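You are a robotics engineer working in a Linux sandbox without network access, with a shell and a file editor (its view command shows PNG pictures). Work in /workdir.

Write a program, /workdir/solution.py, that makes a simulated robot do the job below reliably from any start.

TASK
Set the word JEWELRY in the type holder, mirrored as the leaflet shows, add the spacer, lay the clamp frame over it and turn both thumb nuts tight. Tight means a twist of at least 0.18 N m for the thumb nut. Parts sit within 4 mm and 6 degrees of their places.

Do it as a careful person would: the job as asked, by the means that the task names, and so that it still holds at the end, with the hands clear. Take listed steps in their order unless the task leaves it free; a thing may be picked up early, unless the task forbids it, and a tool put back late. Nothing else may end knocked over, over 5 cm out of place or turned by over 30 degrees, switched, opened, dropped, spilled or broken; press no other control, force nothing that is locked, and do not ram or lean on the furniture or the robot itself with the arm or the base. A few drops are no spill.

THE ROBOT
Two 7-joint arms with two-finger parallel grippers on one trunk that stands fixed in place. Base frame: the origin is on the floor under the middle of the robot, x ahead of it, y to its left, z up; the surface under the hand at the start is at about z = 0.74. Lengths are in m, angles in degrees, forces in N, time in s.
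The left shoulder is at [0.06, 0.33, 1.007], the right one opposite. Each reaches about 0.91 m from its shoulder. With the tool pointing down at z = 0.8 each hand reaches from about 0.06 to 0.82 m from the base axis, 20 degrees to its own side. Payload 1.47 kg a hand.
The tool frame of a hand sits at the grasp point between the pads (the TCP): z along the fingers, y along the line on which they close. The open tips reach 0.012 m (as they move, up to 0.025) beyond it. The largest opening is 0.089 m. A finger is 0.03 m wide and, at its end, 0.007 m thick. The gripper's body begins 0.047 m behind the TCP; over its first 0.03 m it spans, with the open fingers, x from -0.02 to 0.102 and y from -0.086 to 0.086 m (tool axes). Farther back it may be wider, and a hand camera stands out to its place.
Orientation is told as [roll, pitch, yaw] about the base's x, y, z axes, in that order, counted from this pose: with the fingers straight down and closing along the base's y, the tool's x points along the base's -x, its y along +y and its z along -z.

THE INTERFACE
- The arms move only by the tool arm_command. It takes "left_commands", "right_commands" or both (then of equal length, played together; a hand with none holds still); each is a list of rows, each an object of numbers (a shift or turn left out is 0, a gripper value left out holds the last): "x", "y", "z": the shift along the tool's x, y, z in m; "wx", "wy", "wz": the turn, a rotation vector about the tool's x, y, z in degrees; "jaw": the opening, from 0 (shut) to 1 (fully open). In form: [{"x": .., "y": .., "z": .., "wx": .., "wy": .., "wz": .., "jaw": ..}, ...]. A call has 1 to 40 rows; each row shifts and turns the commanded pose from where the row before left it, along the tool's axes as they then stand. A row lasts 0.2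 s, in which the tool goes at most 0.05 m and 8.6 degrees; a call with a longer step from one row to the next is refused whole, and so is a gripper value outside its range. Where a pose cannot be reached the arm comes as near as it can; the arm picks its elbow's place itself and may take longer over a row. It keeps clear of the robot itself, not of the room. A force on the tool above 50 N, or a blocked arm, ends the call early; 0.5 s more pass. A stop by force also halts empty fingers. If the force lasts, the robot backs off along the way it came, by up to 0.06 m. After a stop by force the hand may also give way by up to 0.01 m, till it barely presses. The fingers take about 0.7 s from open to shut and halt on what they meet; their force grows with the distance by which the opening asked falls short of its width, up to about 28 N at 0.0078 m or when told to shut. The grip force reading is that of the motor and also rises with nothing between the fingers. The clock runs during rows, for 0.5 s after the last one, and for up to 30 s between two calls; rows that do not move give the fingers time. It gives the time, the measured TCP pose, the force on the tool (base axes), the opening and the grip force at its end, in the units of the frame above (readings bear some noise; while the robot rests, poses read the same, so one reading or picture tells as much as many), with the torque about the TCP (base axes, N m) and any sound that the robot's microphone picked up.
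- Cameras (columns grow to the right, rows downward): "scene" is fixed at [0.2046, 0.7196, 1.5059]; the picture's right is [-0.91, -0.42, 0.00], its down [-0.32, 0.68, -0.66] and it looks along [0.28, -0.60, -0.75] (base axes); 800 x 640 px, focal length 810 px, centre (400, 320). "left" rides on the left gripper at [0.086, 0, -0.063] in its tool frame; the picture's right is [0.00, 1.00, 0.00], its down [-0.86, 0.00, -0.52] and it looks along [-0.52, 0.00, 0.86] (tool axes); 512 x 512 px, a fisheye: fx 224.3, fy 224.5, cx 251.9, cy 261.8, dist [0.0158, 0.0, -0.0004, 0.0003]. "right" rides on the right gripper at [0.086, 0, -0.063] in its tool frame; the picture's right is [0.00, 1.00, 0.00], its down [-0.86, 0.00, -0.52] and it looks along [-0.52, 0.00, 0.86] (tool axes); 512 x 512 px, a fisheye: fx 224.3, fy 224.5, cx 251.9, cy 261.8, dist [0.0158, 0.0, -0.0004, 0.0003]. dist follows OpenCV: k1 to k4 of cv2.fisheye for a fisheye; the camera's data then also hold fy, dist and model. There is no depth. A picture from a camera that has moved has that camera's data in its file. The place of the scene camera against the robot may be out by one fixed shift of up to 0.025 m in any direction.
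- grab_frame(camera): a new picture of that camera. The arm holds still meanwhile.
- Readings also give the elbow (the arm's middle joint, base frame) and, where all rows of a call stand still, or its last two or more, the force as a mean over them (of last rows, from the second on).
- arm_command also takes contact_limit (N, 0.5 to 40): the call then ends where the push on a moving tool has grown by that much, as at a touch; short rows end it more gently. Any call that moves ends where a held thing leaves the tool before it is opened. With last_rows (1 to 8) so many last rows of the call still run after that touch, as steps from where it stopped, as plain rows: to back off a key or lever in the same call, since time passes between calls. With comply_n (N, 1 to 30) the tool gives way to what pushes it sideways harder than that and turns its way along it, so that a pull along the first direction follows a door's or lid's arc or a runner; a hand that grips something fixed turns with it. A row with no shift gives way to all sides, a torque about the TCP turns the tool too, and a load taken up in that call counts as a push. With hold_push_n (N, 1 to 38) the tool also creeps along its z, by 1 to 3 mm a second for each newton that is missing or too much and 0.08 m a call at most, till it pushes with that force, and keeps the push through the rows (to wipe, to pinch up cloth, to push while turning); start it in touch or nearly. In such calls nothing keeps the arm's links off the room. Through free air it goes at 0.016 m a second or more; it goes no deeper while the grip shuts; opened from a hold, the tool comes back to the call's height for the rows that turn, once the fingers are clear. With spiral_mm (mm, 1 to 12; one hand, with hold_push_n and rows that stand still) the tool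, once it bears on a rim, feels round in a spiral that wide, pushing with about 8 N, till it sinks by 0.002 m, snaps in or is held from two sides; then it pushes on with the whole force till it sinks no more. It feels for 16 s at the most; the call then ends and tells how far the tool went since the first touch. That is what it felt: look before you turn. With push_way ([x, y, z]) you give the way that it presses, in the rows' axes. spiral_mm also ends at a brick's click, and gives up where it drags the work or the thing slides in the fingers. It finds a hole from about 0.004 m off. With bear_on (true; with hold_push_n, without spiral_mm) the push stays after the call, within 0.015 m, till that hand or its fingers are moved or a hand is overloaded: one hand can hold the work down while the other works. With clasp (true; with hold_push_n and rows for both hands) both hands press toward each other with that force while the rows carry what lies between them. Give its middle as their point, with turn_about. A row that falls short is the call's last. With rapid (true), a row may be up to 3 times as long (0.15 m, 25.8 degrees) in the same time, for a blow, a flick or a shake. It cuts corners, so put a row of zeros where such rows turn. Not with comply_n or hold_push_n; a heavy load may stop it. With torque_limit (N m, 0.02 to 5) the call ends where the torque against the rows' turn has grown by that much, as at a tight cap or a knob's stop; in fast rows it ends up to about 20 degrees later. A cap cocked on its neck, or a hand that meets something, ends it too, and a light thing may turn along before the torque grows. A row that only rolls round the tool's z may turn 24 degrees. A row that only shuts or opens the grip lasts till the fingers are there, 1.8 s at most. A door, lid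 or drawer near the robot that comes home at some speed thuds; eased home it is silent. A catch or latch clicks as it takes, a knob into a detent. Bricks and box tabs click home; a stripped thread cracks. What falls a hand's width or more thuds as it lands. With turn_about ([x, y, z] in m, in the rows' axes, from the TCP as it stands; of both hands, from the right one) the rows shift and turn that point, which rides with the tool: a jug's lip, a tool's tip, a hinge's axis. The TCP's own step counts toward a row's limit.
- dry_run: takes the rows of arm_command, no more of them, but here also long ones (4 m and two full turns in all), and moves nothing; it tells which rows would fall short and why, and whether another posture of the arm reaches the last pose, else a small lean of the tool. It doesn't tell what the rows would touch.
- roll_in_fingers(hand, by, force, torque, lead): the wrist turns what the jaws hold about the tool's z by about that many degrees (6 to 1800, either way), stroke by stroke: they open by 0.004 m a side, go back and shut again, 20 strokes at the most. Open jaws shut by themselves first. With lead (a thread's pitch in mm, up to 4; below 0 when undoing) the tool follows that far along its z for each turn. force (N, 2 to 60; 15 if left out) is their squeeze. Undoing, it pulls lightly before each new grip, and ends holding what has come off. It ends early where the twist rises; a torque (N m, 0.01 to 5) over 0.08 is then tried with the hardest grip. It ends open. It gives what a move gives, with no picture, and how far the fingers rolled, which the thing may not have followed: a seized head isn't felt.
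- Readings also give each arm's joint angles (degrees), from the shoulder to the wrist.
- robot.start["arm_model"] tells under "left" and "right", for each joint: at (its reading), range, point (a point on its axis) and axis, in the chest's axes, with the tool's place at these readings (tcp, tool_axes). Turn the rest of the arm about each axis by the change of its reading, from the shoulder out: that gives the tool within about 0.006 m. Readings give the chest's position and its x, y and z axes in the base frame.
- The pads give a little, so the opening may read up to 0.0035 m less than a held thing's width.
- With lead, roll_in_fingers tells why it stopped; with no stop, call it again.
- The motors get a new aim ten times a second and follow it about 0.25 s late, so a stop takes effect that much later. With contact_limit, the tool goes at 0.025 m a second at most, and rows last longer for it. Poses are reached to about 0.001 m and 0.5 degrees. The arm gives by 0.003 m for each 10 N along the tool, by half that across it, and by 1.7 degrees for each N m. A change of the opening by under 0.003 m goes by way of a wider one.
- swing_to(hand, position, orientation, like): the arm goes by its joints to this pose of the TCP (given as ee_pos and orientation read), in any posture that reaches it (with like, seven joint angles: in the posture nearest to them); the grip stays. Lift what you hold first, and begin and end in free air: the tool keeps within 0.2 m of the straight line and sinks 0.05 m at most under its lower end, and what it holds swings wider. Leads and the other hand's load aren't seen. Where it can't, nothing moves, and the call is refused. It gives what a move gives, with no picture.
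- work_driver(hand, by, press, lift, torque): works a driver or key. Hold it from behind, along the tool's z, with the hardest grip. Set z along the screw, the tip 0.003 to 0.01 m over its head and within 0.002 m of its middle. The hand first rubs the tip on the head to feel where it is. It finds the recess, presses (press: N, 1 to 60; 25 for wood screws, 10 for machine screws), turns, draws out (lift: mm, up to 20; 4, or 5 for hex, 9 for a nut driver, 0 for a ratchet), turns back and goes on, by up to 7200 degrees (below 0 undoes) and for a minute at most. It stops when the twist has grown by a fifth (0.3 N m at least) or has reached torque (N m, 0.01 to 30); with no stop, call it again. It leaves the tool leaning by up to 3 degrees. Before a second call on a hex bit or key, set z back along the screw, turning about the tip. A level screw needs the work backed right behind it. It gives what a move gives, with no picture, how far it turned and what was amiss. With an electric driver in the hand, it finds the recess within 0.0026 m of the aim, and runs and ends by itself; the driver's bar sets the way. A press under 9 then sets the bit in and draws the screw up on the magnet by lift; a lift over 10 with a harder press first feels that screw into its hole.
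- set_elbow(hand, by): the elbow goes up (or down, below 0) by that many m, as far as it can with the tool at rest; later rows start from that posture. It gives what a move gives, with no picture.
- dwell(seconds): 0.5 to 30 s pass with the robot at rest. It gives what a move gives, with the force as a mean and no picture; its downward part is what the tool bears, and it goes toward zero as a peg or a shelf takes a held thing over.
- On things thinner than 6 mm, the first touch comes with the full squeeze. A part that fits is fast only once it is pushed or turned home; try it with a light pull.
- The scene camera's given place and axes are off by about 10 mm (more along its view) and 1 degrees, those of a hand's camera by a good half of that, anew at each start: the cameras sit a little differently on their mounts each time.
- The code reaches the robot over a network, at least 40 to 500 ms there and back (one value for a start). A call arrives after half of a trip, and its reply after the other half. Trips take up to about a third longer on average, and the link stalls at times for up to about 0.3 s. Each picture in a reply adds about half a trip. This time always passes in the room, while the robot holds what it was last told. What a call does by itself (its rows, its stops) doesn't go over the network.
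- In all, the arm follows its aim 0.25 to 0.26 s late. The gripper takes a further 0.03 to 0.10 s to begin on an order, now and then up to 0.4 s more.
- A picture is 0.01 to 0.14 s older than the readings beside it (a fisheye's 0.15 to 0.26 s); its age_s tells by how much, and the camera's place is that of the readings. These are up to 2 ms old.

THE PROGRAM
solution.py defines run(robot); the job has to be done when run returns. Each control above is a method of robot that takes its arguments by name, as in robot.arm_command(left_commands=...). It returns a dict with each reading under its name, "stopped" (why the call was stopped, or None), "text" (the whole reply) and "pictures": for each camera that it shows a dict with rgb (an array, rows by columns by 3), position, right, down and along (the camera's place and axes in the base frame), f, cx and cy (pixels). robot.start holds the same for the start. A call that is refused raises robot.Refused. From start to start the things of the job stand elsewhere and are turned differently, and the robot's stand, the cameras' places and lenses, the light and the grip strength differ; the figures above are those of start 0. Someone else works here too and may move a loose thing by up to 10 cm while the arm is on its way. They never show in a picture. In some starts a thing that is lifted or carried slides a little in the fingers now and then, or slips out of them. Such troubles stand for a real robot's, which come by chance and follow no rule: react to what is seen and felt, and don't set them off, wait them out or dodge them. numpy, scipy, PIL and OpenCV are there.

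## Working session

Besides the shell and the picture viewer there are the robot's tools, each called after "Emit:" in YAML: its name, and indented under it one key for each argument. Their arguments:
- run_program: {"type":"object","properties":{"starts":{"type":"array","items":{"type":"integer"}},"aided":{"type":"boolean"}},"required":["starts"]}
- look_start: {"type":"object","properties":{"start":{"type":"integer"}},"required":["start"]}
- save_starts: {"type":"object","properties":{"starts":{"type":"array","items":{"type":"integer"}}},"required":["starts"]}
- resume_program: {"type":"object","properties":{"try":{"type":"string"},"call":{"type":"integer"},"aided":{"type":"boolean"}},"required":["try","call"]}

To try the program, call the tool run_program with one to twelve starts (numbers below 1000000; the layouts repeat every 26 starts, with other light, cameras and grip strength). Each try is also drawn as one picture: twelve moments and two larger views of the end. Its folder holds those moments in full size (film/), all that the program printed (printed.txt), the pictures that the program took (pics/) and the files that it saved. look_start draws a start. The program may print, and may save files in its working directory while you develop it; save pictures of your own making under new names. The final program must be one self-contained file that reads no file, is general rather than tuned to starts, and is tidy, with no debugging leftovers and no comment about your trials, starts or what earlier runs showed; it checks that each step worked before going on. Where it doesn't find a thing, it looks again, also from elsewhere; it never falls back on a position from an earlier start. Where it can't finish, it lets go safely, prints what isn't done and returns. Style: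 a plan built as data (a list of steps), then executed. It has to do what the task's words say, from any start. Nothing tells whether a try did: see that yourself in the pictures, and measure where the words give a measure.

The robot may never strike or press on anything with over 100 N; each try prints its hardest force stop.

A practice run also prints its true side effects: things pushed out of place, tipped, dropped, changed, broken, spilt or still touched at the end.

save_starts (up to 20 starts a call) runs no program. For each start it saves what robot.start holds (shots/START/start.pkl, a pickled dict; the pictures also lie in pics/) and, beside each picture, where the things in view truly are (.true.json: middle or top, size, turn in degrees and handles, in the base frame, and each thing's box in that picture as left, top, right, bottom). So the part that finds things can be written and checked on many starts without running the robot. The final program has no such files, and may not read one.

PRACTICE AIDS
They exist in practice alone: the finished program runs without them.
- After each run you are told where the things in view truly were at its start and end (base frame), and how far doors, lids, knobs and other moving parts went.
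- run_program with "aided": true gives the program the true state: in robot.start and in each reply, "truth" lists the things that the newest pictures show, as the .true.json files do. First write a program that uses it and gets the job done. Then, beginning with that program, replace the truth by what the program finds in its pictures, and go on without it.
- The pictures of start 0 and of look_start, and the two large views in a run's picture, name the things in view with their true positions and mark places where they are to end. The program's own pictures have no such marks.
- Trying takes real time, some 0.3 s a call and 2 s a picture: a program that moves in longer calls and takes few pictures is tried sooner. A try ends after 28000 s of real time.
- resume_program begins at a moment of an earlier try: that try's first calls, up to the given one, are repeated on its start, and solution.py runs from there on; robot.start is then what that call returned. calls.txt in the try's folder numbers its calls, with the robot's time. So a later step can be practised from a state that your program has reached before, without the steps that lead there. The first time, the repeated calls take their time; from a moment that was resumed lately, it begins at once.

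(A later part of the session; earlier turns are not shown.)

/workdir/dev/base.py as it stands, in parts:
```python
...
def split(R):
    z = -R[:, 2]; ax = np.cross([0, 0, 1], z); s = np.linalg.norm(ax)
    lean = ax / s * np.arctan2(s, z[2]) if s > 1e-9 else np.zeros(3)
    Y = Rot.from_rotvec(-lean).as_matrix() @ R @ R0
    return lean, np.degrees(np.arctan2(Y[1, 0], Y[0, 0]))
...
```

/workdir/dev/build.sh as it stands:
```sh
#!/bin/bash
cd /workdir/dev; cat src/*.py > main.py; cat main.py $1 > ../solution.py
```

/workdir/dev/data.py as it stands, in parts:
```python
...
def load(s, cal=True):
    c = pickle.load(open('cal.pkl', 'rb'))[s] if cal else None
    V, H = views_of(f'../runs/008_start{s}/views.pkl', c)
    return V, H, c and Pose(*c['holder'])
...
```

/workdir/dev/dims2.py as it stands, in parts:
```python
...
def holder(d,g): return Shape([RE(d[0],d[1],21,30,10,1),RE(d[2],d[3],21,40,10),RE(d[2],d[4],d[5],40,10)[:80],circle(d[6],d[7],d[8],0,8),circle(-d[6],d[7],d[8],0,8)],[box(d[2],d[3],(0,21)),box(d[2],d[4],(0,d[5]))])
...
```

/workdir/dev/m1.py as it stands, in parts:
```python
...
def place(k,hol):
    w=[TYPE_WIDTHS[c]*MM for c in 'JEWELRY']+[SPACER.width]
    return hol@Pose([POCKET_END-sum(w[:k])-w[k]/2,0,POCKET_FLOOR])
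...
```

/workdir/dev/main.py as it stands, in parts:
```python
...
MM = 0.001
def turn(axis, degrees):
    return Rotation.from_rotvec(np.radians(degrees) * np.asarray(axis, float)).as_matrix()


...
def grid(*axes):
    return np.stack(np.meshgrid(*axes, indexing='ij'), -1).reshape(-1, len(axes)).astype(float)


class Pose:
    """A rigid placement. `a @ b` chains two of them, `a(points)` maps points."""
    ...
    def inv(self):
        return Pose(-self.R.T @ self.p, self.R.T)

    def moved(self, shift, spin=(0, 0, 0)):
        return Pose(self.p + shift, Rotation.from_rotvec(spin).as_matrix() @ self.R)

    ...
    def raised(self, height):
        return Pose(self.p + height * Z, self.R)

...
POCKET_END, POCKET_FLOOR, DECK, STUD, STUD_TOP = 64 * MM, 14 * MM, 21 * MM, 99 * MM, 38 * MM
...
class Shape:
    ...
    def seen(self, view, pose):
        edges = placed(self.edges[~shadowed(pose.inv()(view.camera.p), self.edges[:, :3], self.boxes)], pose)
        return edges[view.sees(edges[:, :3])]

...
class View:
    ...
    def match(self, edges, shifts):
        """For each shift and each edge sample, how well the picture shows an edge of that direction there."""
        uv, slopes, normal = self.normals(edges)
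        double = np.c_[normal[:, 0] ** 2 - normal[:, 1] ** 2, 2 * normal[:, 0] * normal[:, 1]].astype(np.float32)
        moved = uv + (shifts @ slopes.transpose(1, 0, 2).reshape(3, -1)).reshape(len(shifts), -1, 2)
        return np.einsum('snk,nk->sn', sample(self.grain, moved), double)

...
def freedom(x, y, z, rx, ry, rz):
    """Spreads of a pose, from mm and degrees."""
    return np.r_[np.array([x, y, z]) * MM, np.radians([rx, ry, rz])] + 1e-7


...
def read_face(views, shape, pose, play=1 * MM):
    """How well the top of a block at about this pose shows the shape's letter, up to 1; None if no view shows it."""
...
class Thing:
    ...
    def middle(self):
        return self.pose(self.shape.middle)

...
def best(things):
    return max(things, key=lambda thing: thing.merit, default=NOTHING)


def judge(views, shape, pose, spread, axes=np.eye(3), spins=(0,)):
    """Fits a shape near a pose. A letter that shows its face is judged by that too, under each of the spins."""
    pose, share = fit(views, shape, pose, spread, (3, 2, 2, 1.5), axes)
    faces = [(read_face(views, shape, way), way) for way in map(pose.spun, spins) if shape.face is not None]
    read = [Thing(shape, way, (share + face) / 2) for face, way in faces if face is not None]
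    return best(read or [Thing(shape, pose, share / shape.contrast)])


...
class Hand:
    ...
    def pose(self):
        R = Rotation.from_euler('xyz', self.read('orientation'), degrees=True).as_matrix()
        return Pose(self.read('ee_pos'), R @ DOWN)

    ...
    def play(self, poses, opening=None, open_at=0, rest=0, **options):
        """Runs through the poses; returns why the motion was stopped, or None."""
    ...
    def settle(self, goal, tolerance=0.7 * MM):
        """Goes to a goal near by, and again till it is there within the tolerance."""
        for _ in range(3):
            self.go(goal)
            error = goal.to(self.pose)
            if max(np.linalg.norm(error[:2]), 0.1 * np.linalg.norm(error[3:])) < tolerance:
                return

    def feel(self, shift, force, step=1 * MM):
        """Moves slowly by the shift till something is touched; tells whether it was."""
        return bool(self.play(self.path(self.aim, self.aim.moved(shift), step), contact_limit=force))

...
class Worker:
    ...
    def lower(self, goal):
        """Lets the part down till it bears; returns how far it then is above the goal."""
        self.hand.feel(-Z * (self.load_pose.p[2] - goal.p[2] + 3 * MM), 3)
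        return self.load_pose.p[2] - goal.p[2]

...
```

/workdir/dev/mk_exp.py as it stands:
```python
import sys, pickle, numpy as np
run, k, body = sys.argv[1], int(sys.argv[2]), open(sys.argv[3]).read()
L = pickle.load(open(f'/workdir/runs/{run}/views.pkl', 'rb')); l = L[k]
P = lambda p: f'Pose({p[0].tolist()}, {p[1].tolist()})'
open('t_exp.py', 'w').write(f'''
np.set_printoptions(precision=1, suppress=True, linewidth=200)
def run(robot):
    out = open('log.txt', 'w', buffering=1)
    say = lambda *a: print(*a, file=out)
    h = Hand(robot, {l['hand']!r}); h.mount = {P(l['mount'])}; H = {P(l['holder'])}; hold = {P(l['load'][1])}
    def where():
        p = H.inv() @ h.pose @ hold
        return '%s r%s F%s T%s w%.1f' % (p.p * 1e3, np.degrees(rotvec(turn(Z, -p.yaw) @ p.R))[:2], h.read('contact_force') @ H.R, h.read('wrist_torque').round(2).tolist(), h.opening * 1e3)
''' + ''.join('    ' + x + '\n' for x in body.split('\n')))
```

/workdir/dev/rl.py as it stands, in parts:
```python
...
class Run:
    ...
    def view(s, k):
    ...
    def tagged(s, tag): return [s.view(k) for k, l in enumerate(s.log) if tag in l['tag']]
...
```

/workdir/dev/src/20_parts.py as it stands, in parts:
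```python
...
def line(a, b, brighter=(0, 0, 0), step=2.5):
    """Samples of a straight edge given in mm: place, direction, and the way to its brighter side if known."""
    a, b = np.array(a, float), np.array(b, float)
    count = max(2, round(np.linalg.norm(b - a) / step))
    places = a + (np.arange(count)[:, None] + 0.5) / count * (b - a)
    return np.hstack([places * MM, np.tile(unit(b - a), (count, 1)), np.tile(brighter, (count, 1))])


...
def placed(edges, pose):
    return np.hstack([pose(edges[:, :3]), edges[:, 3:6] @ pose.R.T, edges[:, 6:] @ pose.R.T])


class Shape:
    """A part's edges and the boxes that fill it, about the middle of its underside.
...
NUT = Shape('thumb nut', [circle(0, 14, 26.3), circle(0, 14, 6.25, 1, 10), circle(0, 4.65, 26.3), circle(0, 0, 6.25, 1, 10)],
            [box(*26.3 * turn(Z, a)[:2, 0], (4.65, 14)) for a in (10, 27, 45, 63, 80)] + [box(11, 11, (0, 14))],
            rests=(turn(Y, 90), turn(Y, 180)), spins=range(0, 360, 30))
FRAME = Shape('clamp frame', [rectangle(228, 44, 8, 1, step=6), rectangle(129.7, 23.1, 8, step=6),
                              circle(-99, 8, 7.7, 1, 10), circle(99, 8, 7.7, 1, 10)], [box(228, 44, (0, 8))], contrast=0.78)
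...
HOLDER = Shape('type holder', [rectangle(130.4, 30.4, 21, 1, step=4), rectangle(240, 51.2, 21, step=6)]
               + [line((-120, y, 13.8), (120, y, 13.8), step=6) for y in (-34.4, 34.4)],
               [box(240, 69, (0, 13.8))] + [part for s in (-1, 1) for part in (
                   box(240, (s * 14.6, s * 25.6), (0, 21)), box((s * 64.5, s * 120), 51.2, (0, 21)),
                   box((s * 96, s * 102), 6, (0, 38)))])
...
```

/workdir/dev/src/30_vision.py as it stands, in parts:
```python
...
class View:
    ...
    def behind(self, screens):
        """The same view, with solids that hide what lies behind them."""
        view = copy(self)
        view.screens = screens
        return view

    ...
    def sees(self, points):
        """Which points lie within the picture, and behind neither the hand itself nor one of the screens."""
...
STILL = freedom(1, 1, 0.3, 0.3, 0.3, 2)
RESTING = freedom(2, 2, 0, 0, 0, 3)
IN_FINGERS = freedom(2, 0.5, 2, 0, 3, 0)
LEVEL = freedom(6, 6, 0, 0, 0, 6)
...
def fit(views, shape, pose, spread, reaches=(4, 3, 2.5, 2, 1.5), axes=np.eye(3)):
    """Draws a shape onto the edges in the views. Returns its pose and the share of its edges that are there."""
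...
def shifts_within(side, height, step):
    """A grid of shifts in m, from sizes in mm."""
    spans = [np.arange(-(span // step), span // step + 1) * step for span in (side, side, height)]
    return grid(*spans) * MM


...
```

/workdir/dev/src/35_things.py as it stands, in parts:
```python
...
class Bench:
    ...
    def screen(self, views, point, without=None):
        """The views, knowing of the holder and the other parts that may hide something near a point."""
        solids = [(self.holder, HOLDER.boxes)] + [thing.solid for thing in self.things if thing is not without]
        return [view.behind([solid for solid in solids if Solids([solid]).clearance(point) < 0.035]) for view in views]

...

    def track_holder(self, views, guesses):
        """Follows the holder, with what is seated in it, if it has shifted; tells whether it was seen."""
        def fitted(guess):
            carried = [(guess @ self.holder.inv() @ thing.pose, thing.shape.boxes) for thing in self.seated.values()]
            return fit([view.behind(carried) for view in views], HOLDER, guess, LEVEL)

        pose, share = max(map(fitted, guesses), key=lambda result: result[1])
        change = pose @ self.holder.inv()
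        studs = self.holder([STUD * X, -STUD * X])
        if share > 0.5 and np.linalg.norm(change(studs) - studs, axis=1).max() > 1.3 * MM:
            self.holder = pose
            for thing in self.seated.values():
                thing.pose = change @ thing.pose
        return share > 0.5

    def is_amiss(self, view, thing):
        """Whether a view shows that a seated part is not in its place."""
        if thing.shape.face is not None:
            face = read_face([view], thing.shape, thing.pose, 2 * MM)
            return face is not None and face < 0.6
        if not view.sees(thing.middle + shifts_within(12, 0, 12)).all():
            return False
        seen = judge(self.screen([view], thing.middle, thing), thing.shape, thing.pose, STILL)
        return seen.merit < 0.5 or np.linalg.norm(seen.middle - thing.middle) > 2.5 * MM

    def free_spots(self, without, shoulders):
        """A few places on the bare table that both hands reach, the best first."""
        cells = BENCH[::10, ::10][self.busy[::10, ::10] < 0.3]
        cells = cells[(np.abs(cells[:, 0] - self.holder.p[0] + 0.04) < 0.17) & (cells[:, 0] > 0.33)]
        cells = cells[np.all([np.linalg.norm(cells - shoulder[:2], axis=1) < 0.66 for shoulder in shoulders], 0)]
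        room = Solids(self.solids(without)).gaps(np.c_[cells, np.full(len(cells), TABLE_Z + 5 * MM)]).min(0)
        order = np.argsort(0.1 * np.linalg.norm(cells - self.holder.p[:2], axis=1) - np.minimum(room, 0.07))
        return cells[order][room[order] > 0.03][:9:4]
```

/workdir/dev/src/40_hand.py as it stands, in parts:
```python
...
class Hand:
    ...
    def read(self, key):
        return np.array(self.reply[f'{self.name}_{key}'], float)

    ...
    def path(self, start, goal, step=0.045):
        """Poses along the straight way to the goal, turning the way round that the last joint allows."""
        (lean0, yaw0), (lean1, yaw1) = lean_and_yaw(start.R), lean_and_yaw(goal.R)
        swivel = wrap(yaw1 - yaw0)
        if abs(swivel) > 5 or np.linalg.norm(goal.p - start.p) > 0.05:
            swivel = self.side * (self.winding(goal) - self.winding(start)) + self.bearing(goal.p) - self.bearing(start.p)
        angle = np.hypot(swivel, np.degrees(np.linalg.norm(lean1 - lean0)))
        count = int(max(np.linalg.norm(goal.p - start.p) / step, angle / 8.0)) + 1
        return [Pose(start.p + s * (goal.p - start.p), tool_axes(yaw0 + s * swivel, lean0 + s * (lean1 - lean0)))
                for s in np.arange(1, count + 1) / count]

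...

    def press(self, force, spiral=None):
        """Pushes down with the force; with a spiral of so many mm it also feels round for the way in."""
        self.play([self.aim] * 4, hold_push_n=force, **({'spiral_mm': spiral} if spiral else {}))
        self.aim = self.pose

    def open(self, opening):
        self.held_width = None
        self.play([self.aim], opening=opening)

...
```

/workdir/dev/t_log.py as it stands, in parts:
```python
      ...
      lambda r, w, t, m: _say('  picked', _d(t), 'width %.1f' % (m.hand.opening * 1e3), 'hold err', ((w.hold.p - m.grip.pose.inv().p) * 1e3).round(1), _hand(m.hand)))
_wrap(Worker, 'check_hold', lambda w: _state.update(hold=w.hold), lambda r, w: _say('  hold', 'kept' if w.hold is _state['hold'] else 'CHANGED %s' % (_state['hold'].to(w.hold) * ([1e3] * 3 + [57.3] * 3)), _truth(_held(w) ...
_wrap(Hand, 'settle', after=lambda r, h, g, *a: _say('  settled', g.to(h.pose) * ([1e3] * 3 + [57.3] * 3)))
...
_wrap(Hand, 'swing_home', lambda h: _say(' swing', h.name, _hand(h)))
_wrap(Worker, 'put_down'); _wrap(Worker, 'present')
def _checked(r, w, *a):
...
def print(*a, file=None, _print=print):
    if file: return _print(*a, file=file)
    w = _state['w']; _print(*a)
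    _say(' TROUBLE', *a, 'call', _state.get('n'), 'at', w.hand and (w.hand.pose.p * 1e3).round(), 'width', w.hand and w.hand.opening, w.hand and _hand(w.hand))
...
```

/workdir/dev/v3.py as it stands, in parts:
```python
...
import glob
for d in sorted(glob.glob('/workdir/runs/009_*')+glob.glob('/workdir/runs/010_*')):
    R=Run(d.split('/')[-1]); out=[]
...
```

Emit:
resume_program:
  try: "010_start1"
  call: 340

```text
start 1: the program ran to its end; ended at 783 s after 108 calls; force stops 0; side effects: ty nut1 is still touched; picture: runs/011_start1/film.png
truly, at the start (base frame, m): letter j type middle [0.429, 0.16, 0.752], turned -43.0 degrees; letter e type middle [0.609, -0.146, 0.752], turned -114.0 degrees; letter w type middle [0.778, 0.155, 0.753], turned 40.0 degrees; letter e type middle [0.505, 0.186, 0.76], turned -150.0 degrees; letter l type middle [0.633, -0.1, 0.752], turned 148.0 degrees; letter r type middle [0.631, 0.028, 0.752], turned 27.0 degrees; letter y type middle [0.391, 0.234, 0.752], turned -101.0 degrees; spacer middle [0.7, -0.379, 0.75], turned -137.0 degrees; clamp frame middle [0.625, -0.275, 0.756], turned 3.0 degrees; thumb nut middle [0.672, -0.201, 0.747], turned -70.0 degrees; thumb nut middle [0.382, -0.162, 0.747], turned -163.0 degrees; letter f type middle [0.525, 0.151, 0.76], turned -87.0 degrees; type board middle [0.585, 0.201, 0.744], turned -89.0 degrees; letter p type middle [0.645, 0.202, 0.76], turned -88.0 degrees; ring box middle [0.509, -0.65, 0.757], turned -84.0 degrees; ring pad middle [0.504, -0.565, 0.749], turned -95.0 degrees
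truly, at the end (base frame, m): letter j type middle [0.534, -0.109, 0.766], turned -90.0 degrees; letter e type middle [0.533, -0.057, 0.766], turned -90.0 degrees; letter w type middle [0.533, -0.076, 0.766], turned -90.0 degrees; letter e type middle [0.534, -0.095, 0.766], turned -90.0 degrees; letter l type middle [0.534, -0.043, 0.766], turned -90.0 degrees; letter r type middle [0.534, -0.028, 0.766], turned -90.0 degrees; letter y type middle [0.534, -0.011, 0.766], turned -90.0 degrees; spacer middle [0.534, 0.005, 0.764], turned -90.0 degrees; clamp frame middle [0.533, -0.05, 0.766], turned 90.0 degrees; thumb nut middle [0.532, -0.147, 0.788], turned 73.0 degrees; thumb nut middle [0.382, -0.162, 0.747], turned -163.0 degrees; type holder middle [0.534, -0.051, 0.759], turned -90.0 degrees; frame rest middle [0.625, -0.275, 0.746], turned -87.0 degrees; letter f type middle [0.525, 0.151, 0.76], turned -87.0 degrees; ring box middle [0.514, -0.48, 0.757], turned -104.0 degrees; earring box middle [0.631, -0.475, 0.765], turned 97.0 degrees
```

```bash
cd /workdir/runs; cat 011_start1/log.txt | sed 's/  */ /g'
```

```text
(0, 0) [98.9 0.3 39.4] | felt [99.1 0.1 35.7] r[0. 0.1] F[ 0.4 -0.8 -0.2] T[0.03, 0.06, -0.03] w26.2 
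 | pressed [99. 0.1 35.7] r[-0.1 0.1] F[ 0.7 -2.1 4. ] T[-0.06, 0.09, -0.01] w26.2
 | up True [99. 0.1 35.7] r[-0.1 0.1] F[-0.5 0.4 0.1] T[-0.01, 0.03, 0.03] w26.2
(0.6, 0) [99.5 -0. 39.7] | felt [99.2 0.2 35.8] r[-0.1 0.2] F[-0.8 0.1 0.3] T[-0.01, -0.04, 0.01] w26.2 
 | pressed [99.1 0.4 35.8] r[-0.1 0.1] F[ 1.3 -2.3 5.1] T[-0.04, 0.1, 0.0] w26.2
 | up False [99.3 0.3 38.8] r[-0.1 0.2] F[-1.1 0.2 -0.5] T[-0.04, 0.03, 0.0] w26.2
(1.0, 0) [100.2 -0.1 39.5] | felt [99.8 0.5 35.9] r[ 0.1 -0. ] F[-0.7 -0.1 -0.7] T[0.0, 0.0, -0.01] w26.2 
 | pressed [99.6 0.7 35.8] r[0.2 0. ] F[ 1.4 -1.8 6.9] T[-0.09, 0.04, 0.0] w26.2
 | up False [100. -0.2 38.1] r[ 0.1 -0. ] F[ 0.2 0.1 -0.1] T[0.02, 0.0, 0.0] w26.2
(1.4, 0) [99.7 -0.4 39.5] | felt [100.1 0.2 36.1] r[ 0.1 -0.2] F[-0.1 0.7 -0.3] T[0.02, 0.0, 0.01] w26.2 
 | pressed [99.9 0.7 36. ] r[0. 0.] F[-0. -0.3 4.1] T[-0.04, 0.03, -0.01] w26.2
 | up False [99.8 -0. 37.7] r[ 0.1 -0.2] F[-0.3 0.3 -0.2] T[0.06, -0.02, 0.02] w26.2
(2, 0) [101.4 -0.5 39.6] | felt [101. -0. 35.9] r[ 0. -0.2] F[-1.2 -0.5 0.7] T[-0.02, 0.02, -0.01] w26.2 
 | pressed [101. 0.1 35.9] r[-0. -0.1] F[ 0.5 -0.6 5.6] T[-0.01, 0.06, 0.03] w26.2
 | up False [101.7 -0.4 37.9] r[ 0. -0.2] F[-0.6 0.5 -0.7] T[-0.03, 0.03, 0.0] w26.2
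(3, 0) [102.9 -0.2 39.6] | felt [101.6 0. 36.2] r[ 0.2 -0.3] F[-0.6 -0.4 -0.5] T[0.03, 0.02, 0.01] w26.2 
 | pressed [101.6 0.2 36.1] r[-0.1 -0.3] F[-1.9 -1.9 5.8] T[0.13, 0.09, 0.02] w26.2
 | up False [102.5 -0.6 37.7] r[-0.2 -0.3] F[0.1 0.4 0.6] T[0.0, -0.01, 0.02] w26.2
(-0.6, 0) [94.5 0.4 40.4] | felt [94.4 0.2 38.1] r[-0.3 -0.1] F[ 0.6 -0.2 0.3] T[-0.03, 0.01, 0.0] w26.2 
 | pressed [94.2 0.6 38.1] r[-0.4 -0. ] F[ 0.4 -1. 5.4] T[-0.09, 0.04, -0.02] w26.2
 | up False [94.7 -0.6 39.2] r[-0.4 -0.1] F[ 0.1 -0.7 -1. ] T[0.0, -0.01, 0.01] w26.2
(-1.0, 0) [97.6 -0.2 39.9] | felt [97.8 -0.1 38. ] r[ 0.1 -0.2] F[ 0.7 -0.4 -0.7] T[0.01, 0.04, -0.02] w26.2 
 | pressed [97.8 0.1 38. ] r[-0.1 -0. ] F[-0.3 0.2 3.3] T[0.0, 0.05, -0.01] w26.2
 | up False [98.1 -0.4 40.2] r[ 0. -0.2] F[ 0.3 0.9 -0.2] T[0.04, 0.0, 0.0] w26.2
(-1.4, 0) [98.6 -0.7 39.7] | felt [98.5 -0.6 37.8] r[0.3 0.3] F[ 0.4 0.3 -0.2] T[0.0, -0.02, -0.05] w26.2 
 | pressed [98.4 -0.3 37.7] r[0.3 0.3] F[ 0.6 -1.5 4.1] T[-0.03, 0.03, 0.01] w26.2
 | up False [98.1 -0.3 40.4] r[0.3 0.3] F[ 1.1 -1.6 -0.2] T[-0.02, 0.0, 0.01] w26.2
(-2, 0) [97.2 0.9 39.9] | felt [97.4 0.2 37.9] r[ 0.1 -0.2] F[ 0.4 -0.4 0.1] T[0.02, 0.0, -0.01] w26.2 
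 | pressed [97.3 0.6 37.8] r[-0.1 -0. ] F[-0.2 0.2 2.4] T[0.0, 0.01, 0.02] w26.2
 | up False [97.8 -0. 40.4] r[ 0.1 -0.2] F[ 0.5 0.8 -0.3] T[0.01, 0.0, 0.01] w26.2
(0, 0.6) [98.4 0.5 39.6] | felt [98.7 0.3 37.8] r[-0. -0.1] F[-0.2 -0.2 -1.3] T[0.01, 0.01, 0.0] w26.2 
 | pressed [98.7 0.5 37.8] r[-0. -0.1] F[ 0.8 -1.5 4.4] T[-0.04, 0.04, -0.01] w26.2
 | up False [99.6 0.7 39.8] r[-0. -0.1] F[-1.1 0. -0.6] T[-0.02, -0.01, -0.01] w26.2
(0, 1) [98.7 0.3 39.4] | felt [98.5 0.6 37.8] r[-0. -0.1] F[ 0.5 -0.3 1. ] T[-0.02, 0.01, -0.01] w26.2 
 | pressed [98.4 0.9 37.8] r[-0.1 -0. ] F[-1.3 0.1 3.5] T[-0.02, -0.04, 0.03] w26.2
 | up False [99. 0.6 39.9] r[-0. -0.1] F[-0.4 0.4 -0.2] T[-0.03, -0.01, 0.0] w26.2
(0, 1.4) [98.9 1.3 40.5] | felt [98.7 1.6 37.8] r[0.2 0.3] F[ 0.2 -0.6 0.1] T[0.0, 0.0, 0.01] w26.2 
 | pressed [98.4 1.9 37.7] r[0.2 0.4] F[ 0.7 -1. 4.1] T[-0.05, 0.01, 0.03] w26.2
 | up False [98.5 1.5 40.2] r[0.2 0.3] F[ 0.3 -0.7 0. ] T[0.0, -0.02, 0.01] w26.2
(0, 2) [99. 1.8 39.6] | felt [98.9 2.1 37.7] r[-0.4 0. ] F[-0.2 0.7 -0.2] T[0.03, 0.01, 0.03] w26.2 
 | pressed [98.9 2.2 37.7] r[-0.5 0.1] F[ 0.1 -0.5 3.7] T[-0.01, -0.03, 0.0] w26.2
 | up False [99.4 1.7 40.2] r[-0.4 0. ] F[ 0.4 -0.1 -0.6] T[0.01, 0.01, -0.01] w26.2
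(0, -0.6) [99.4 -0.4 40.2] | felt [99.1 -0.1 38. ] r[ 0.1 -0.2] F[-0.2 -0.1 -0. ] T[0.01, -0.01, 0.02] w26.2 
 | pressed [99. 0.2 37.9] r[ 0.1 -0.2] F[ 0.2 -1. 3.4] T[-0.04, 0.04, 0.0] w26.2
 | up False [99.4 -0.7 40.3] r[ 0.1 -0.2] F[-0.3 0. -0.7] T[0.01, 0.03, 0.0] w26.2
(0, -1) [98.8 -1.2 39.8] | felt [98.6 -1. 37.7] r[ 0.1 -0.2] F[-0.3 -0.1 -0.3] T[-0.03, -0.02, -0.03] w26.2 
 | pressed [98.5 -0.7 37.6] r[ 0.1 -0.2] F[ 0.6 -2.6 3.5] T[0.01, 0.08, 0.01] w26.2
 | up False [98.6 -0.8 40.7] r[ 0.1 -0.2] F[ 0.1 -1.2 0.4] T[0.01, -0.02, -0.02] w26.2
(0, -1.4) [99. -1.8 39.7] | felt [99.1 -1.7 37.5] r[-0.2 -0. ] F[-0.6 -0.1 -0.3] T[-0.03, 0.01, -0.03] w26.2 
 | pressed [99. -1.4 37.5] r[-0.2 -0. ] F[ 1. -2.3 3.1] T[-0.01, 0.01, 0.02] w26.2
 | up False [99. -1.4 40. ] r[0.3 0.2] F[-0.9 0.6 0.8] T[-0.04, -0.01, -0.01] w26.2
(0, -2) [99.1 -2.1 39.5] | felt [99.2 -2.1 37.6] r[-0.2 -0. ] F[0.5 0.3 0.5] T[0.01, -0.03, 0.03] w26.2 
 | pressed [99.1 -2. 37.6] r[-0.2 -0. ] F[ 1.1 -1.5 3.8] T[-0.03, 0.05, -0.01] w26.2
 | up False [99. -2.5 40.4] r[-0.2 -0. ] F[-0.3 0.3 -0.2] T[-0.01, -0.02, -0.01] w26.2
```

```bash
cd /workdir/dev; cat > e1.txt <<'EOF'
R0 = (h.pose @ hold).R; R0 = turn(Z, Pose(R=R0).yaw)
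def trial(dx, dy):
    g = Pose(H([STUD + dx * MM, dy * MM, 0.040]), R0) @ hold.inv()
    h.settle(g, 0.3 * MM); a = (H.inv() @ h.pose @ hold).p * 1e3
    h.feel(-Z * 0.008, 3); say((dx, dy), a, '| felt', where())
    return (H.inv() @ h.pose @ hold).p[2] < 0.037
for way in [(1, 0), (-1, 0), (0, 1), (0, -1)]:
  for r in (2.6, 2.1, 1.7, 1.3, 0.9, 0.5):
    got = trial(way[0] * r, way[1] * r)
    s = h.feel(Z * 0.003, 2.5, 0.6 * MM); say('       | up', s, where())
    if got:
        for k in range(6):
            h.play([h.aim.raised(1 * MM)], rest=3); say('       | raise', where())
        break
EOF
python mk_exp.py 010_start1 72 e1.txt; ./build.sh t_exp.py
```

```text
(no output)
```

Emit:
resume_program:
  try: "010_start1"
  call: 340

```text
start 1: the program ran to its end; ended at 781 s after 109 calls; force stops 0; side effects: ty nut1 is still touched; picture: runs/012_start1/film.png
truly, at the start (base frame, m): letter j type middle [0.429, 0.16, 0.752], turned -43.0 degrees; letter e type middle [0.609, -0.146, 0.752], turned -114.0 degrees; letter w type middle [0.778, 0.155, 0.753], turned 40.0 degrees; letter e type middle [0.505, 0.186, 0.76], turned -150.0 degrees; letter l type middle [0.633, -0.1, 0.752], turned 148.0 degrees; letter r type middle [0.631, 0.028, 0.752], turned 27.0 degrees; letter y type middle [0.391, 0.234, 0.752], turned -101.0 degrees; spacer middle [0.7, -0.379, 0.75], turned -137.0 degrees; clamp frame middle [0.625, -0.275, 0.756], turned 3.0 degrees; thumb nut middle [0.672, -0.201, 0.747], turned -70.0 degrees; thumb nut middle [0.382, -0.162, 0.747], turned -163.0 degrees; letter f type middle [0.525, 0.151, 0.76], turned -87.0 degrees; type board middle [0.585, 0.201, 0.744], turned -89.0 degrees; letter p type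 middle [0.645, 0.202, 0.76], turned -88.0 degrees; ring box middle [0.509, -0.65, 0.757], turned -84.0 degrees; ring pad middle [0.504, -0.565, 0.749], turned -95.0 degrees
truly, at the end (base frame, m): letter j type middle [0.534, -0.108, 0.766], turned -90.0 degrees; letter e type middle [0.533, -0.057, 0.766], turned -90.0 degrees; letter w type middle [0.533, -0.076, 0.766], turned -90.0 degrees; letter e type middle [0.534, -0.095, 0.766], turned -90.0 degrees; letter l type middle [0.533, -0.042, 0.766], turned -90.0 degrees; letter r type middle [0.534, -0.027, 0.766], turned -90.0 degrees; letter y type middle [0.534, -0.01, 0.766], turned -90.0 degrees; spacer middle [0.534, 0.006, 0.764], turned -90.0 degrees; clamp frame middle [0.533, -0.049, 0.766], turned 90.0 degrees; thumb nut middle [0.533, -0.148, 0.789], turned 76.0 degrees; thumb nut middle [0.382, -0.162, 0.747], turned -163.0 degrees; type holder middle [0.534, -0.05, 0.759], turned -90.0 degrees; frame rest middle [0.625, -0.275, 0.746], turned -87.0 degrees; letter f type middle [0.525, 0.151, 0.76], turned -87.0 degrees; ring box middle [0.514, -0.48, 0.757], turned -104.0 degrees; earring box middle [0.631, -0.475, 0.765], turned 97.0 degrees
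```

```bash
cd /workdir/runs; cat 012_start1/log.txt | sed 's/  */ /g; s/ T\[[^]]*\]//; s/ r\[[^]]*\]//'
```

```text
(2.6, 0.0) [101.8 0.1 39.8] | felt [102.1 0.3 37.9] F[-0.2 0.1 0.1] w26.2
 | up False [102.3 0.1 40.7] F[ 0.1 -0.5 -0.6] w26.2
(2.1, 0.0) [100.9 0.1 39.6] | felt [100.7 0.3 37.9] F[ 0.6 -0. 0.7] w26.2
 | up False [101. -0. 40.7] F[-0.7 -0.1 -0.4] w26.2
(1.7, 0.0) [100.4 0.1 40.3] | felt [100.1 0.1 35.9] F[-0.3 -0.6 0.6] w26.2
 | up True [100.1 0.1 35.9] F[ 0.1 -0. -0.6] w26.2
 | raise [100.1 0.1 35.9] F[-2.3 -1.4 -1.9] w26.2
 | raise [100.3 0.3 38.1] F[-1.1 -0.6 -0.4] w26.2
 | raise [100.1 0.2 38.8] F[-0. -0.1 0.5] w26.2
 | raise [100.2 0.2 39.5] F[-0. -0.3 -0.5] w26.2
 | raise [100.2 0.1 40.3] F[ 0.7 -0.6 -0.3] w26.2
 | raise [100.4 0.3 42.3] F[-0.9 -0.4 -0.7] w26.2
(-2.6, 0.0) [96.7 0.9 40.5] | felt [96.2 -0.5 37.9] F[ 0. 0.3 -0.2] w26.2
 | up False [96.1 -0. 40.7] F[-0.4 -0.1 0.1] w26.2
(-2.1, 0.0) [97.1 -0. 40.2] | felt [97. 0.1 38.2] F[-0.1 0.4 -0.5] w26.2
 | up False [97.1 0.1 40.7] F[0.1 0.5 0.1] w26.2
(-1.7, 0.0) [96.8 0.5 39.7] | felt [96.7 0.9 37.8] F[-0.5 0.6 -0.3] w26.2
 | up False [96.7 0.3 41.5] F[ 0.3 0.5 -0.3] w26.2
(-1.3, 0.0) [97.6 0.2 39.9] | felt [97.4 0. 38. ] F[ 0.3 -0.6 0.2] w26.2
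 | up False [97.6 0. 41. ] F[-0.1 0.2 -0.3] w26.2
(-0.9, 0.0) [97.4 -0.2 40.1] | felt [97.7 0.1 38.1] F[-0.1 0.5 0.1] w26.2
 | up False [97.4 -0.2 41.7] F[-0.3 -0.3 -0.1] w26.2
(-0.5, 0.0) [98.6 -0.2 40.1] | felt [98.5 0. 38. ] F[-0.1 0.1 -0.6] w26.2
 | up False [98.3 -0.2 40.7] F[ 0.7 1.4 -1.3] w26.2
(0.0, 2.6) [98.9 3.1 39.9] | felt [98.1 2.3 38.2] F[-0.4 0.1 -0.5] w26.2
 | up False [98.4 1.8 41.2] F[ 0.1 -0.4 -1.1] w26.2
(0.0, 2.1) [98.9 2.4 39.8] | felt [98.8 2.9 38. ] F[-0.1 -0.6 0.7] w26.2
 | up False [98.6 2.3 41.1] F[ 0.5 0.8 -0.3] w26.2
(0.0, 1.7) [98.4 0.9 40. ] | felt [98.4 1.3 38.2] F[-0.1 -0.5 0. ] w26.2
 | up False [98.5 1.2 40.7] F[-0.5 -0.5 -1. ] w26.2
(0.0, 1.3) [98.7 1.4 39.7] | felt [98.7 1.5 37.9] F[ 0.2 -0.3 -0.3] w26.2
 | up False [99.1 1.7 40.7] F[-0.5 0.7 -0.4] w26.2
(0.0, 0.9) [98.7 0.1 40.1] | felt [99.7 0.3 36.1] F[-0.2 0.4 -0.3] w26.2
 | up True [99.7 0.2 36.1] F[-0. -0.1 0.5] w26.2
 | raise [99.6 0.2 36.1] F[ 1.3 -2.1 -1. ] w26.2
 | raise [99.3 0.6 37.9] F[ 0.6 -1.5 -0.5] w26.2
 | raise [99.3 0.7 38.6] F[-0.5 0.8 -0.5] w26.2
 | raise [99.3 0.7 39.4] F[-0.5 0.3 -0.3] w26.2
 | raise [99.2 0.5 40.4] F[-0.1 0.1 -0.4] w26.2
 | raise [99.4 0.6 41.2] F[-0.3 0. -0.6] w26.2
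(0.0, -2.6) [98.8 -2.6 40.2] | felt [98.9 -2.3 38.2] F[-0.3 -0.4 0.7] w26.2
 | up False [99.1 -2.7 40.9] F[-0. -0.4 -0.7] w26.2
(0.0, -2.1) [98.6 -1.6 40.6] | felt [98.6 -1.8 38.2] F[ 0.2 -0.4 0. ] w26.2
 | up False [99. -1.8 41. ] F[ 0.9 0.5 -1.2] w26.2
(0.0, -1.7) [98.8 -1.9 39.4] | felt [99.1 -1.9 38.1] F[-0.1 0.4 1. ] w26.2
 | up False [99.3 -2.3 40.8] F[ 0.2 0.2 -1.2] w26.2
(0.0, -1.3) [98.7 -1.4 39.6] | felt [98.7 -1.2 38. ] F[ 0.1 0.5 -0.8] w26.2
 | up False [99. -1.8 40.9] F[-0.3 0.9 -0.8] w26.2
(0.0, -0.9) [99. -0.1 40.5] | felt [99.3 -0.3 36. ] F[ 0.4 -0.8 0.5] w26.2
 | up True [99.3 -0.3 36. ] F[ 0. -0. -0.6] w26.2
 | raise [99.3 -0.4 36. ] F[ 0.7 2.6 -3. ] w26.2
 | raise [99. -0.5 37.8] F[ 3. 1.9 -0.8] w26.2
 | raise [98.8 -0.6 38.7] F[ 0.1 -0.3 -0.9] w26.2
 | raise [99.1 -0.5 39.8] F[-0.4 0.4 -0.3] w26.2
 | raise [99.2 -0.7 40.7] F[-0.4 -0.1 -0.6] w26.2
 | raise [99. -0.4 42.2] F[-0.3 0.1 -0.9] w26.2
```

```bash
cd /workdir/runs; sed -n '166,198p' 010_start6/log.txt | cut -c1-200 | grep -v -E "settled|dropped from"; sed -n '173,200p' 010_start10/log.txt | cut -c1-220 | grep -v -E "settled|roll_in"
```

```text
 791.8  WIDE LOOK
 806.2  inspect letter Y -> none  view 111
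 817.5  AMISS ['letter J', 'letter E', 'letter W']
 824.7  sorted: seated 3 strays ['clamp frame m0.71 at [633.3  49.9 766.2] y-90 t0']
 824.7  checked 3 holder [633.9  42.6] -90.0 [([0.634, 0.05], -90.0)] | true off [ 0.1  6.9 -0.5] dy-0 t0 view 114
 824.7 STEP set the letter E at place 4 call 366
 837.5    noted letter E m0.45 at [631.4  57.6 770.3] y-99 t19 | true off [  2.6 -14.6  -4.3] dy9 t0
 837.5  inspect clamp frame -> clamp frame m0.72 at [633.4  49.9 766.1] y-90 t0 | true off [-0.4  0.1 -0.1] dy-180 t0 view 116
 837.5  RESTAGE clamp frame m0.72 at [633.4  49.9 766.1] y-90 t0 2
 837.5  pick right w44.0 gap5.0 grip [ 0.   0.  23.4] wind -56 -> -21 pitch 0 -> 0
 845.0  swing left F[ 0.6  0.4 -0.8] J[ -38  -18   16  132    5   66 -115]
 859.4   picked clamp frame m0.72 at [633.1  50.  766.1] y-90 t0 width 44.2 hold err [-0.8  0.  -0.2] F[-0.2 -0.8 -0.8] J[ 26  56  13  61 -12  65 -51]
 863.7   hold CHANGED [-0.1 -0.6  4.4 -0.   0.1  0. ] | true off [ 1.  -0.3 -0.6] dy-180 t1 view 118
 866.9   felt False [285.2 -13.1  18.4] r[  0.1   0.3 -60.2] F[-0.6 -0.1 -1.7] J[ 10  32  -1 104   1  43 -22]
 869.4   felt True [285.7 -12.5  13. ] r[  0.    0.2 -60.2] F[-0.5  0.7 -1.8] J[ 10  33  -1 104   1  43 -22]
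 875.2  checked 3 holder [633.5  47.3] -90.2 [([0.634, 0.05], -90.0)] | true off [ 0.6  2.2 -0.5] dy0 t0 view 119
 875.2 STEP set the letter E at place 4 call 387
 886.6    noted letter W m0.52 at [628.4  87.4 773.5] y89 t180 | true off [  5.6 -63.4  -7.5] dy-179 t0
 886.6    noted spacer m1.12 at [634.1 105.3 764.6] y90 t0 | true off [-0.1 -0.3 -0.6] dy-0 t0
 886.6  inspect letter E -> letter L m0.61 at [633.6  58.6 766.5] y-83 t0 | true off [ 0.4 -1.6 -0.5] dy-7 t0 view 121
 916.6  inspect clamp frame -> clamp frame m0.87 at [ 621.9 -243.6  755.9] y-150 t0 | true off [0.1 0.6 0.1] dy-180 t0 view 123
 927.7    noted letter E m0.63 at [630.3  45.3 770. ] y-87 t0 | true off [ 3.7 -2.3 -4. ] dy-3 t0
 927.7  inspect letter W -> letter Y m0.64 at [633.6  88.6 766.5] y-95 t0 | true off [ 0.4  1.4 -0.5] dy5 t0 view 125
 953.4  WIDE LOOK
 975.4  inspect letter E -> letter E m0.55 at [630.5  44.7 770. ] y-85 t0 | true off [ 3.5 -1.7 -4. ] dy-5 t0 view 131
 975.4  RESTAGE letter E m0.55 at [630.5  44.7 770. ] y-85 t0 3
 975.4  pick left w20.9 gap5.0 grip [-3.1  0.  41.9] wind -58 -> 0 pitch 30 -> 29
 983.2  TROUBLE Trying again: the letter E is no longer where it was. call 416 at [629.  58. 817.] width 0.0304 F[-0.2 -0.8 -0.1] J[  6  36  16 100  32  37 -91]
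 983.2 STEP set the letter E at place 4 call 416
 990.4  inspect spacer -> spacer m0.98 at [633.8 105.1 764.6] y90 t0 | true off [ 0.2 -0.1 -0.6] dy0 t0 view 134
 990.4  RESTAGE spacer m0.98 at [633.8 105.1 764.6] y90 t0 3
 990.4  pick left w20.9 gap5.0 grip [12.   0.  35.6] wind -69 -> -101 pitch 0 -> 0
 931.3  checked 10 holder [534.2 -51.1] -89.8 [([0.534, -0.05], -90.0)] | true off [-0.5  1.1  0. ] dy-155 t0 view 92
 931.3 STEP tighten the left thumb nut call 358
 938.1  inspect thumb nut -> thumb nut m0.80 at [ 540.  -216.5  747. ] y-180 t180 | true off [-0.   0.5 -0. ] dy148 t180 view 94
 938.1  RESTAGE thumb nut m0.80 at [ 540.  -216.5  747. ] y-180 t180 1
 938.1  pick right w25.9 gap5.0 grip [  0.    4.  -11.9] wind -76 -> -99 pitch 0 -> 0
 953.4   picked thumb nut m0.80 at [ 540. -217.  747.] y-180 t180 width 26.5 hold err [-0.   0.  -0.8] F[ 1.3  0.3 -1.3] J[  9  21   5 123  -3  37 -74]
 957.0   hold kept | true off [-0.6  0.1 -0.4] dy148 t179 view 96
 960.7   felt False [   9.2 -112.6   20.1] r[167.3 -66.2  -0.4] F[ 0.   0.1 -0.3] J[ 19  17  18 133 -10  31 -93]
 963.1   felt True [   8.9 -112.5   14.3] r[167.4 -66.2  -0.3] F[0.  0.2 0.4] J[ 19  18  17 133 -10  30 -92]
 965.9 STEP tighten the left thumb nut call 374
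 971.8  inspect thumb nut -> thumb nut m0.86 at [421.7 -60.3 747. ] y-180 t180 | true off [-0.7  0.3 -0. ] dy-165 t180 view 98
 971.8  RESTAGE thumb nut m0.86 at [421.7 -60.3 747. ] y-180 t180 1
 971.8  pick right w25.9 gap5.0 grip [ 10.4  -0.  -12.9] wind 37 -> 0 pitch 60 -> -14
 990.4   picked thumb nut m0.86 at [421.1 -60.5 747. ] y-180 t180 width 26.1 hold err [0.3 0.  0.3] F[ 0.2  1.  -0.4] J[  23   17   31  149 -116   59  158]
 994.6   hold kept | true off [ 0.2 -0.3  0.2] dy-136 t105 view 100
 998.1   felt False [   4.2 -110.1   20.3] r[109.7 -54.4  83.4] F[ 0.8  0.2 -0.1] J[  9  30  30 114 -17  56  12]
1000.4   felt True [   4.3 -109.2   16.5] r[109.7 -54.5  83.3] F[0.  0.4 0.8] J[  9  30  30 114 -17  56  12]
1003.2 STEP tighten the left thumb nut call 391
1011.6  inspect thumb nut -> thumb nut m0.75 at [423.3 -57.2 753. ] y-142 t90 | true off [-0.3  0.2  1. ] dy-91 t90 view 102
1011.6  RESTAGE thumb nut m0.75 at [423.3 -57.2 753. ] y-142 t90 1
1011.6  pick right w25.9 gap5.0 grip [-14.9   0.   24.8] wind -1 -> 0 pitch 59 -> -14
1019.4  swing right F[-0.9  0.4 -0.2] J[ -65  -23   40  132   16   67 -123]
1035.4   picked thumb nut m0.75 at [422.9 -57.8 753. ] y36 t90 width 26.5 hold err [-0.7  0.  -0.2] F[ 0.4  0.3 -0.4] J[ 51  42 -14 160  -2 -81  10]
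1040.1   hold kept | true off [ 0.4  0.  -0.5] dy-18 t15 view 104
1043.8   felt False [   7.6 -113.6    7.1] r[  6.6  13.8 -53.1] F[ 0.2  0.1 -0.7] J[  8  29  31 115 -17  56  12]
```

```bash
cd /workdir/dev; cat > h1.py <<'EOF'
from rl import *
import glob
res={}
def variants(v,shape,pose):
    slides=np.arange(-2,14.1,0.5)*MM
    cands=[pose.raised(-s) for s in slides]
    edge=np.array([v.match(shape.seen(v,c),np.zeros((1,3))).mean() for c in cands])
    side=grid([-1,0,1],[-.5,0,.5],[0])*MM@v.tool.R.T
    edge2=np.array([v.match(shape.seen(v,c),side).mean(1).max() for c in cands])
    out=dict(edge=slides[edge.argmax()],edge2=slides[edge2.argmax()])
    face=np.zeros(len(cands))
    if shape.face is not None:
        f=[read_face([v],shape,c,0.5*MM) for c in cands]; res.setdefault('unread',[]).append(sum(x is None for x in f))
        face=np.array([x or 0 for x in f]); out['face']=slides[face.argmax()]; res.setdefault('facemax',[]).append(face.max())
    out['both']=slides[(edge+2*face).argmax()]
    t=best(judge([v],shape,c,freedom(.4,.4,1,0,.5,0),v.tool.R) for c in cands[::3]); out['judge']=pose.p[2]-t.pose.p[2]
    return out
for d in sorted(glob.glob('/workdir/runs/009_*')+glob.glob('/workdir/runs/010_*')):
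    R=Run(d.split('/')[-1])
    for v in R.tagged('check_hold'):
        t=v.load
        if t.pose.tilt>2 or v.tool.tilt<178 or 'put_down' in v.l['tag']: continue
        T=[r for r in v.truth or [] if r['name'].replace(' type','').lower()==t.shape.name.lower()]
        r=min(T,key=lambda r: np.linalg.norm(t.middle-r['centre']))
        true=t.middle[2]-r['centre'][2]
        for extra in ([0] if true>3*MM else [0,0.004,0.009]):
            for k,s in variants(v,t.shape,t.pose.raised(extra)).items():
                e=(s-true-extra)*1e3; res.setdefault((t.shape.name[:6],k),[]).append(e)
                if abs(e)>2.2 and k in('both','judge'): print(d[-10:],v.k,t.shape.name,k,extra,round(e,1))
for k,e in res.items(): e=np.array(e); print(k,len(e),'mean %.2f sd %.2f min %.1f max %.1f'%(e.mean(),e.std(),e.min(),e.max()))
EOF
./build.sh t_log.py; python h1.py
```

```text
unread 129 mean 0.00 sd 0.00 min 0.0 max 0.0
facemax 129 mean 0.75 sd 0.10 min 0.4 max 0.9
('letter', 'edge') 129 mean 0.17 sd 2.31 min -2.8 max 13.2
('letter', 'edge2') 129 mean 1.24 sd 2.71 min -2.3 max 14.3
('letter', 'face') 129 mean -0.03 sd 0.96 min -6.2 max 1.0
('letter', 'both') 129 mean -0.08 sd 0.58 min -1.4 max 1.2
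('letter', 'judge') 129 mean -0.09 sd 0.61 min -1.7 max 1.2
('spacer', 'edge') 18 mean 0.12 sd 0.66 min -0.7 max 1.2
('spacer', 'edge2') 18 mean 1.12 sd 0.52 min 0.3 max 1.7
('spacer', 'both') 18 mean 0.12 sd 0.66 min -0.7 max 1.2
('spacer', 'judge') 18 mean -0.25 sd 0.28 min -0.7 max 0.2
('clamp ', 'edge') 18 mean -0.10 sd 0.55 min -0.7 max 0.6
('clamp ', 'edge2') 18 mean -0.10 sd 0.55 min -0.7 max 0.6
('clamp ', 'both') 18 mean -0.10 sd 0.55 min -0.7 max 0.6
('clamp ', 'judge') 18 mean -0.34 sd 0.45 min -0.9 max 0.4
('thumb ', 'edge') 42 mean -0.25 sd 0.38 min -0.8 max 0.4
('thumb ', 'edge2') 42 mean 0.11 sd 0.79 min -1.3 max 1.4
('thumb ', 'both') 42 mean -0.25 sd 0.38 min -0.8 max 0.4
('thumb ', 'judge') 42 mean -0.35 sd 0.64 min -1.3 max 1.0
```

```bash
cd /workdir/dev; cp -r src /tmp/src_010; python - <<'EOF'
import re
def sub(path, old, new, count=1):
    s=open(path).read(); assert s.count(old)>=1, (path, old); open(path,'w').write(s.replace(old,new,count))
def between(path, a, b, new):
    s=open(path).read(); i=s.index(a); j=s.index(b,i) if b else len(s); open(path,'w').write(s[:i]+new+s[j:])
sub('src/20_parts.py', """               + [line((-120, y, 13.8), (120, y, 13.8), step=6) for y in (-34.4, 34.4)],""",
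"""               + [line((-120, y, 13.8), (120, y, 13.8), step=6) for y in (-34.4, 34.4)]
               + [line((120 * x, 26 * y, 13.8), (120 * x, 34 * y, 13.8)) for x, y in grid((-1, 1), (-1, 1))],""")
sub('src/30_vision.py', "IN_FINGERS = freedom(2, 0.5, 2, 0, 3, 0)", "IN_FINGERS = freedom(0.4, 0.4, 1, 0, 0, 0)")
T='src/35_things.py'
between(T, "    def track_holder", "    def free_spots", '''    def track_holder(self, views, guesses):
        """Follows the holder, with what is seated in it, if it has shifted; tells whether it was seen."""
        parts = [(Pose(), HOLDER)] + [(Pose(step.place), step.shape) for step in self.seated]
        whole = Shape('filled holder', [placed(shape.edges, pose) for pose, shape in parts if shape.face is None],
                      [corners + pose.p for pose, shape in parts for corners in shape.boxes])
        pose, share = max((fit(views, whole, guess, RESTING) for guess in guesses), key=lambda result: result[1])
        studs = [STUD * X, -STUD * X]
        if share > 0.45 and np.linalg.norm(pose(studs) - self.holder(studs), axis=1).max() > 1.5 * MM:
            self.holder = pose
            for step, thing in self.seated.items():
                thing.pose = pose @ Pose(step.place)
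        return share > 0.45

    def shows_seated(self, view, thing):
        """Whether a view shows a seated part in its place; None if it does not show that place."""
        if thing.shape.face is not None:
            face = read_face([view], thing.shape, thing.pose, 2 * MM)
            return None if face is None else face > 0.6
        if not view.sees(thing.middle + shifts_within(12, 0, 12)).all():
            return None
        seen = judge(self.screen([view], thing.middle, thing), thing.shape, thing.pose, STILL)
        return seen.merit > 0.5 and np.linalg.norm(seen.middle - thing.middle) < 2.5 * MM

''')
H='src/40_hand.py'
sub(H, "angle = np.hypot(swivel, np.degrees(np.linalg.norm(lean1 - lean0)))", "angle = abs(swivel) + np.degrees(np.linalg.norm(lean1 - lean0))")
between(H, "    def press(", "    def open(", '''    def press(self, force):
        self.play([self.aim] * 4, hold_push_n=force)
        self.aim = self.pose

''')
EOF
./build.sh t_log.py; cat > h2.py <<'EOF'
from rl import *
import glob
res={}
def whole(v):
    parts=[(Pose(),HOLDER)]+[(v.holder.inv()@t.pose,t.shape) for t in v.seated]
    return Shape('w',[placed(s.edges,Pose(p.p)) for p,s in parts if s.face is None],[c+p.p for p,s in parts for c in s.boxes])
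for d in sorted(glob.glob('/workdir/runs/009_*')+glob.glob('/workdir/runs/010_*')):
    R=Run(d.split('/')[-1]); H=[Pose(*l['holder']) for l in R.log if l['holder']][0]
    for tag in ('check_holder','check_hold'):
      for v in R.tagged(tag):
        if 'sort_out' in v.l['tag'] or 'put_down' in v.l['tag'] or 'look_at' in v.l['tag']: continue
        if d.endswith('010_start6') and (82<v.k<152 or v.k>198): continue
        if d.endswith('009_start0') and any(t.shape is NUT for t in v.seated): continue
        W=whole(v); fr=any(t.shape is FRAME for t in v.seated)
        if v.load: v=v.behind([v.load.solid,(v.load.pose.raised(-0.01),v.load.shape.boxes)])
        for off in (0,2.5):
            p,s=fit([v],W,H.moved(H.R@[off*MM,-off*MM/2,0]),RESTING)
            e=(H.inv()(p([STUD*X,-STUD*X]))-[STUD*X,-STUD*X])*1e3
            res.setdefault((tag,fr,v.load and v.load.shape is FRAME,off),[]).append([s,e[0,0],np.abs(e[:,1]).max()])
for k,e in res.items(): e=np.array(e); print(k,len(e),'share %.2f..%.2f mean %.2f'%(e[:,0].min(),e[:,0].max(),e[:,0].mean()),'along mean %.2f sd %.2f max %.1f'%(e[:,1].mean(),e[:,1].std(),abs(e[:,1]).max()),'across max %.1f'%e[:,2].max())
EOF
python h2.py
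```

```text
('check_hold', False, False, 0) 52 share 0.73..0.89 mean 0.83 along mean -0.17 sd 0.46 max 1.2 across max 0.8
('check_hold', False, False, 2.5) 52 share 0.61..0.89 mean 0.82 along mean 0.13 sd 0.81 max 2.7 across max 0.8
('check_hold', False, True, 0) 6 share 0.00..0.68 mean 0.23 along mean 0.22 sd 0.32 max 0.8 across max 1.2
('check_hold', False, True, 2.5) 6 share 0.00..0.68 mean 0.19 along mean 1.99 sd 0.75 max 2.5 across max 1.3
('check_hold', True, False, 0) 12 share 0.46..0.76 mean 0.63 along mean 0.42 sd 0.73 max 1.3 across max 3.9
('check_hold', True, False, 2.5) 12 share 0.44..0.76 mean 0.62 along mean 1.07 sd 0.56 max 2.4 across max 3.9
('check_holder', False, None, 0) 35 share 0.76..0.89 mean 0.85 along mean 0.08 sd 0.38 max 1.2 across max 0.5
('check_holder', False, None, 2.5) 35 share 0.75..0.89 mean 0.85 along mean 0.11 sd 0.38 max 1.2 across max 0.5
('check_holder', True, None, 0) 10 share 0.57..0.76 mean 0.69 along mean 0.74 sd 0.44 max 1.5 across max 0.8
('check_holder', True, None, 2.5) 10 share 0.57..0.75 mean 0.69 along mean 0.78 sd 0.43 max 1.6 across max 0.7
```

```bash
cd /workdir/dev; sed -i 's|            res.setdefault((tag|            if off==0 and (abs(e).max()>1.1 or s<0.6): print(d[-11:],v.k,tag,v.load and v.load.shape.name,len(v.seated),round(s,2),e[:,:2].round(1).tolist())\n            res.setdefault((tag|' h2.py; python h2.py | grep -v "^("
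```

```text
/009_start0 93 check_hold letter Y 6 0.85 [[-1.2, -0.2], [-1.2, -0.1]]
/009_start5 81 check_hold clamp frame 8 0.68 [[0.8, 0.8], [0.8, 1.2]]
/009_start5 91 check_hold thumb nut 10 0.69 [[1.3, -2.5], [1.3, 0.1]]
/010_start1 63 check_holder None 8 0.76 [[1.2, -0.1], [1.2, 0.5]]
/010_start1 67 check_hold clamp frame 8 0.0 [[0.0, 0.0], [-0.0, 0.0]]
010_start10 76 check_holder None 9 0.72 [[1.3, 0.5], [1.3, 0.5]]
010_start10 109 check_holder None 11 0.57 [[1.5, 0.6], [1.5, 0.6]]
010_start10 75 check_hold clamp frame 8 0.0 [[0.0, 0.0], [-0.0, -0.0]]
010_start10 80 check_hold thumb nut 9 0.53 [[0.7, -0.4], [0.7, -0.6]]
010_start10 108 check_hold thumb nut 10 0.46 [[-0.9, -0.1], [-0.9, 0.8]]
/010_start6 79 check_hold clamp frame 8 0.0 [[0.0, -0.0], [-0.0, 0.0]]
/010_start6 182 check_hold clamp frame 8 0.0 [[0.0, -0.0], [-0.0, 0.0]]
/010_start6 196 check_hold thumb nut 10 0.6 [[1.2, 0.3], [1.2, 0.2]]
/010_start6 197 check_hold thumb nut 10 0.6 [[1.1, 0.3], [1.1, -3.9]]
/010_start6 198 check_hold thumb nut 10 0.61 [[1.0, 0.2], [1.0, -3.9]]
```

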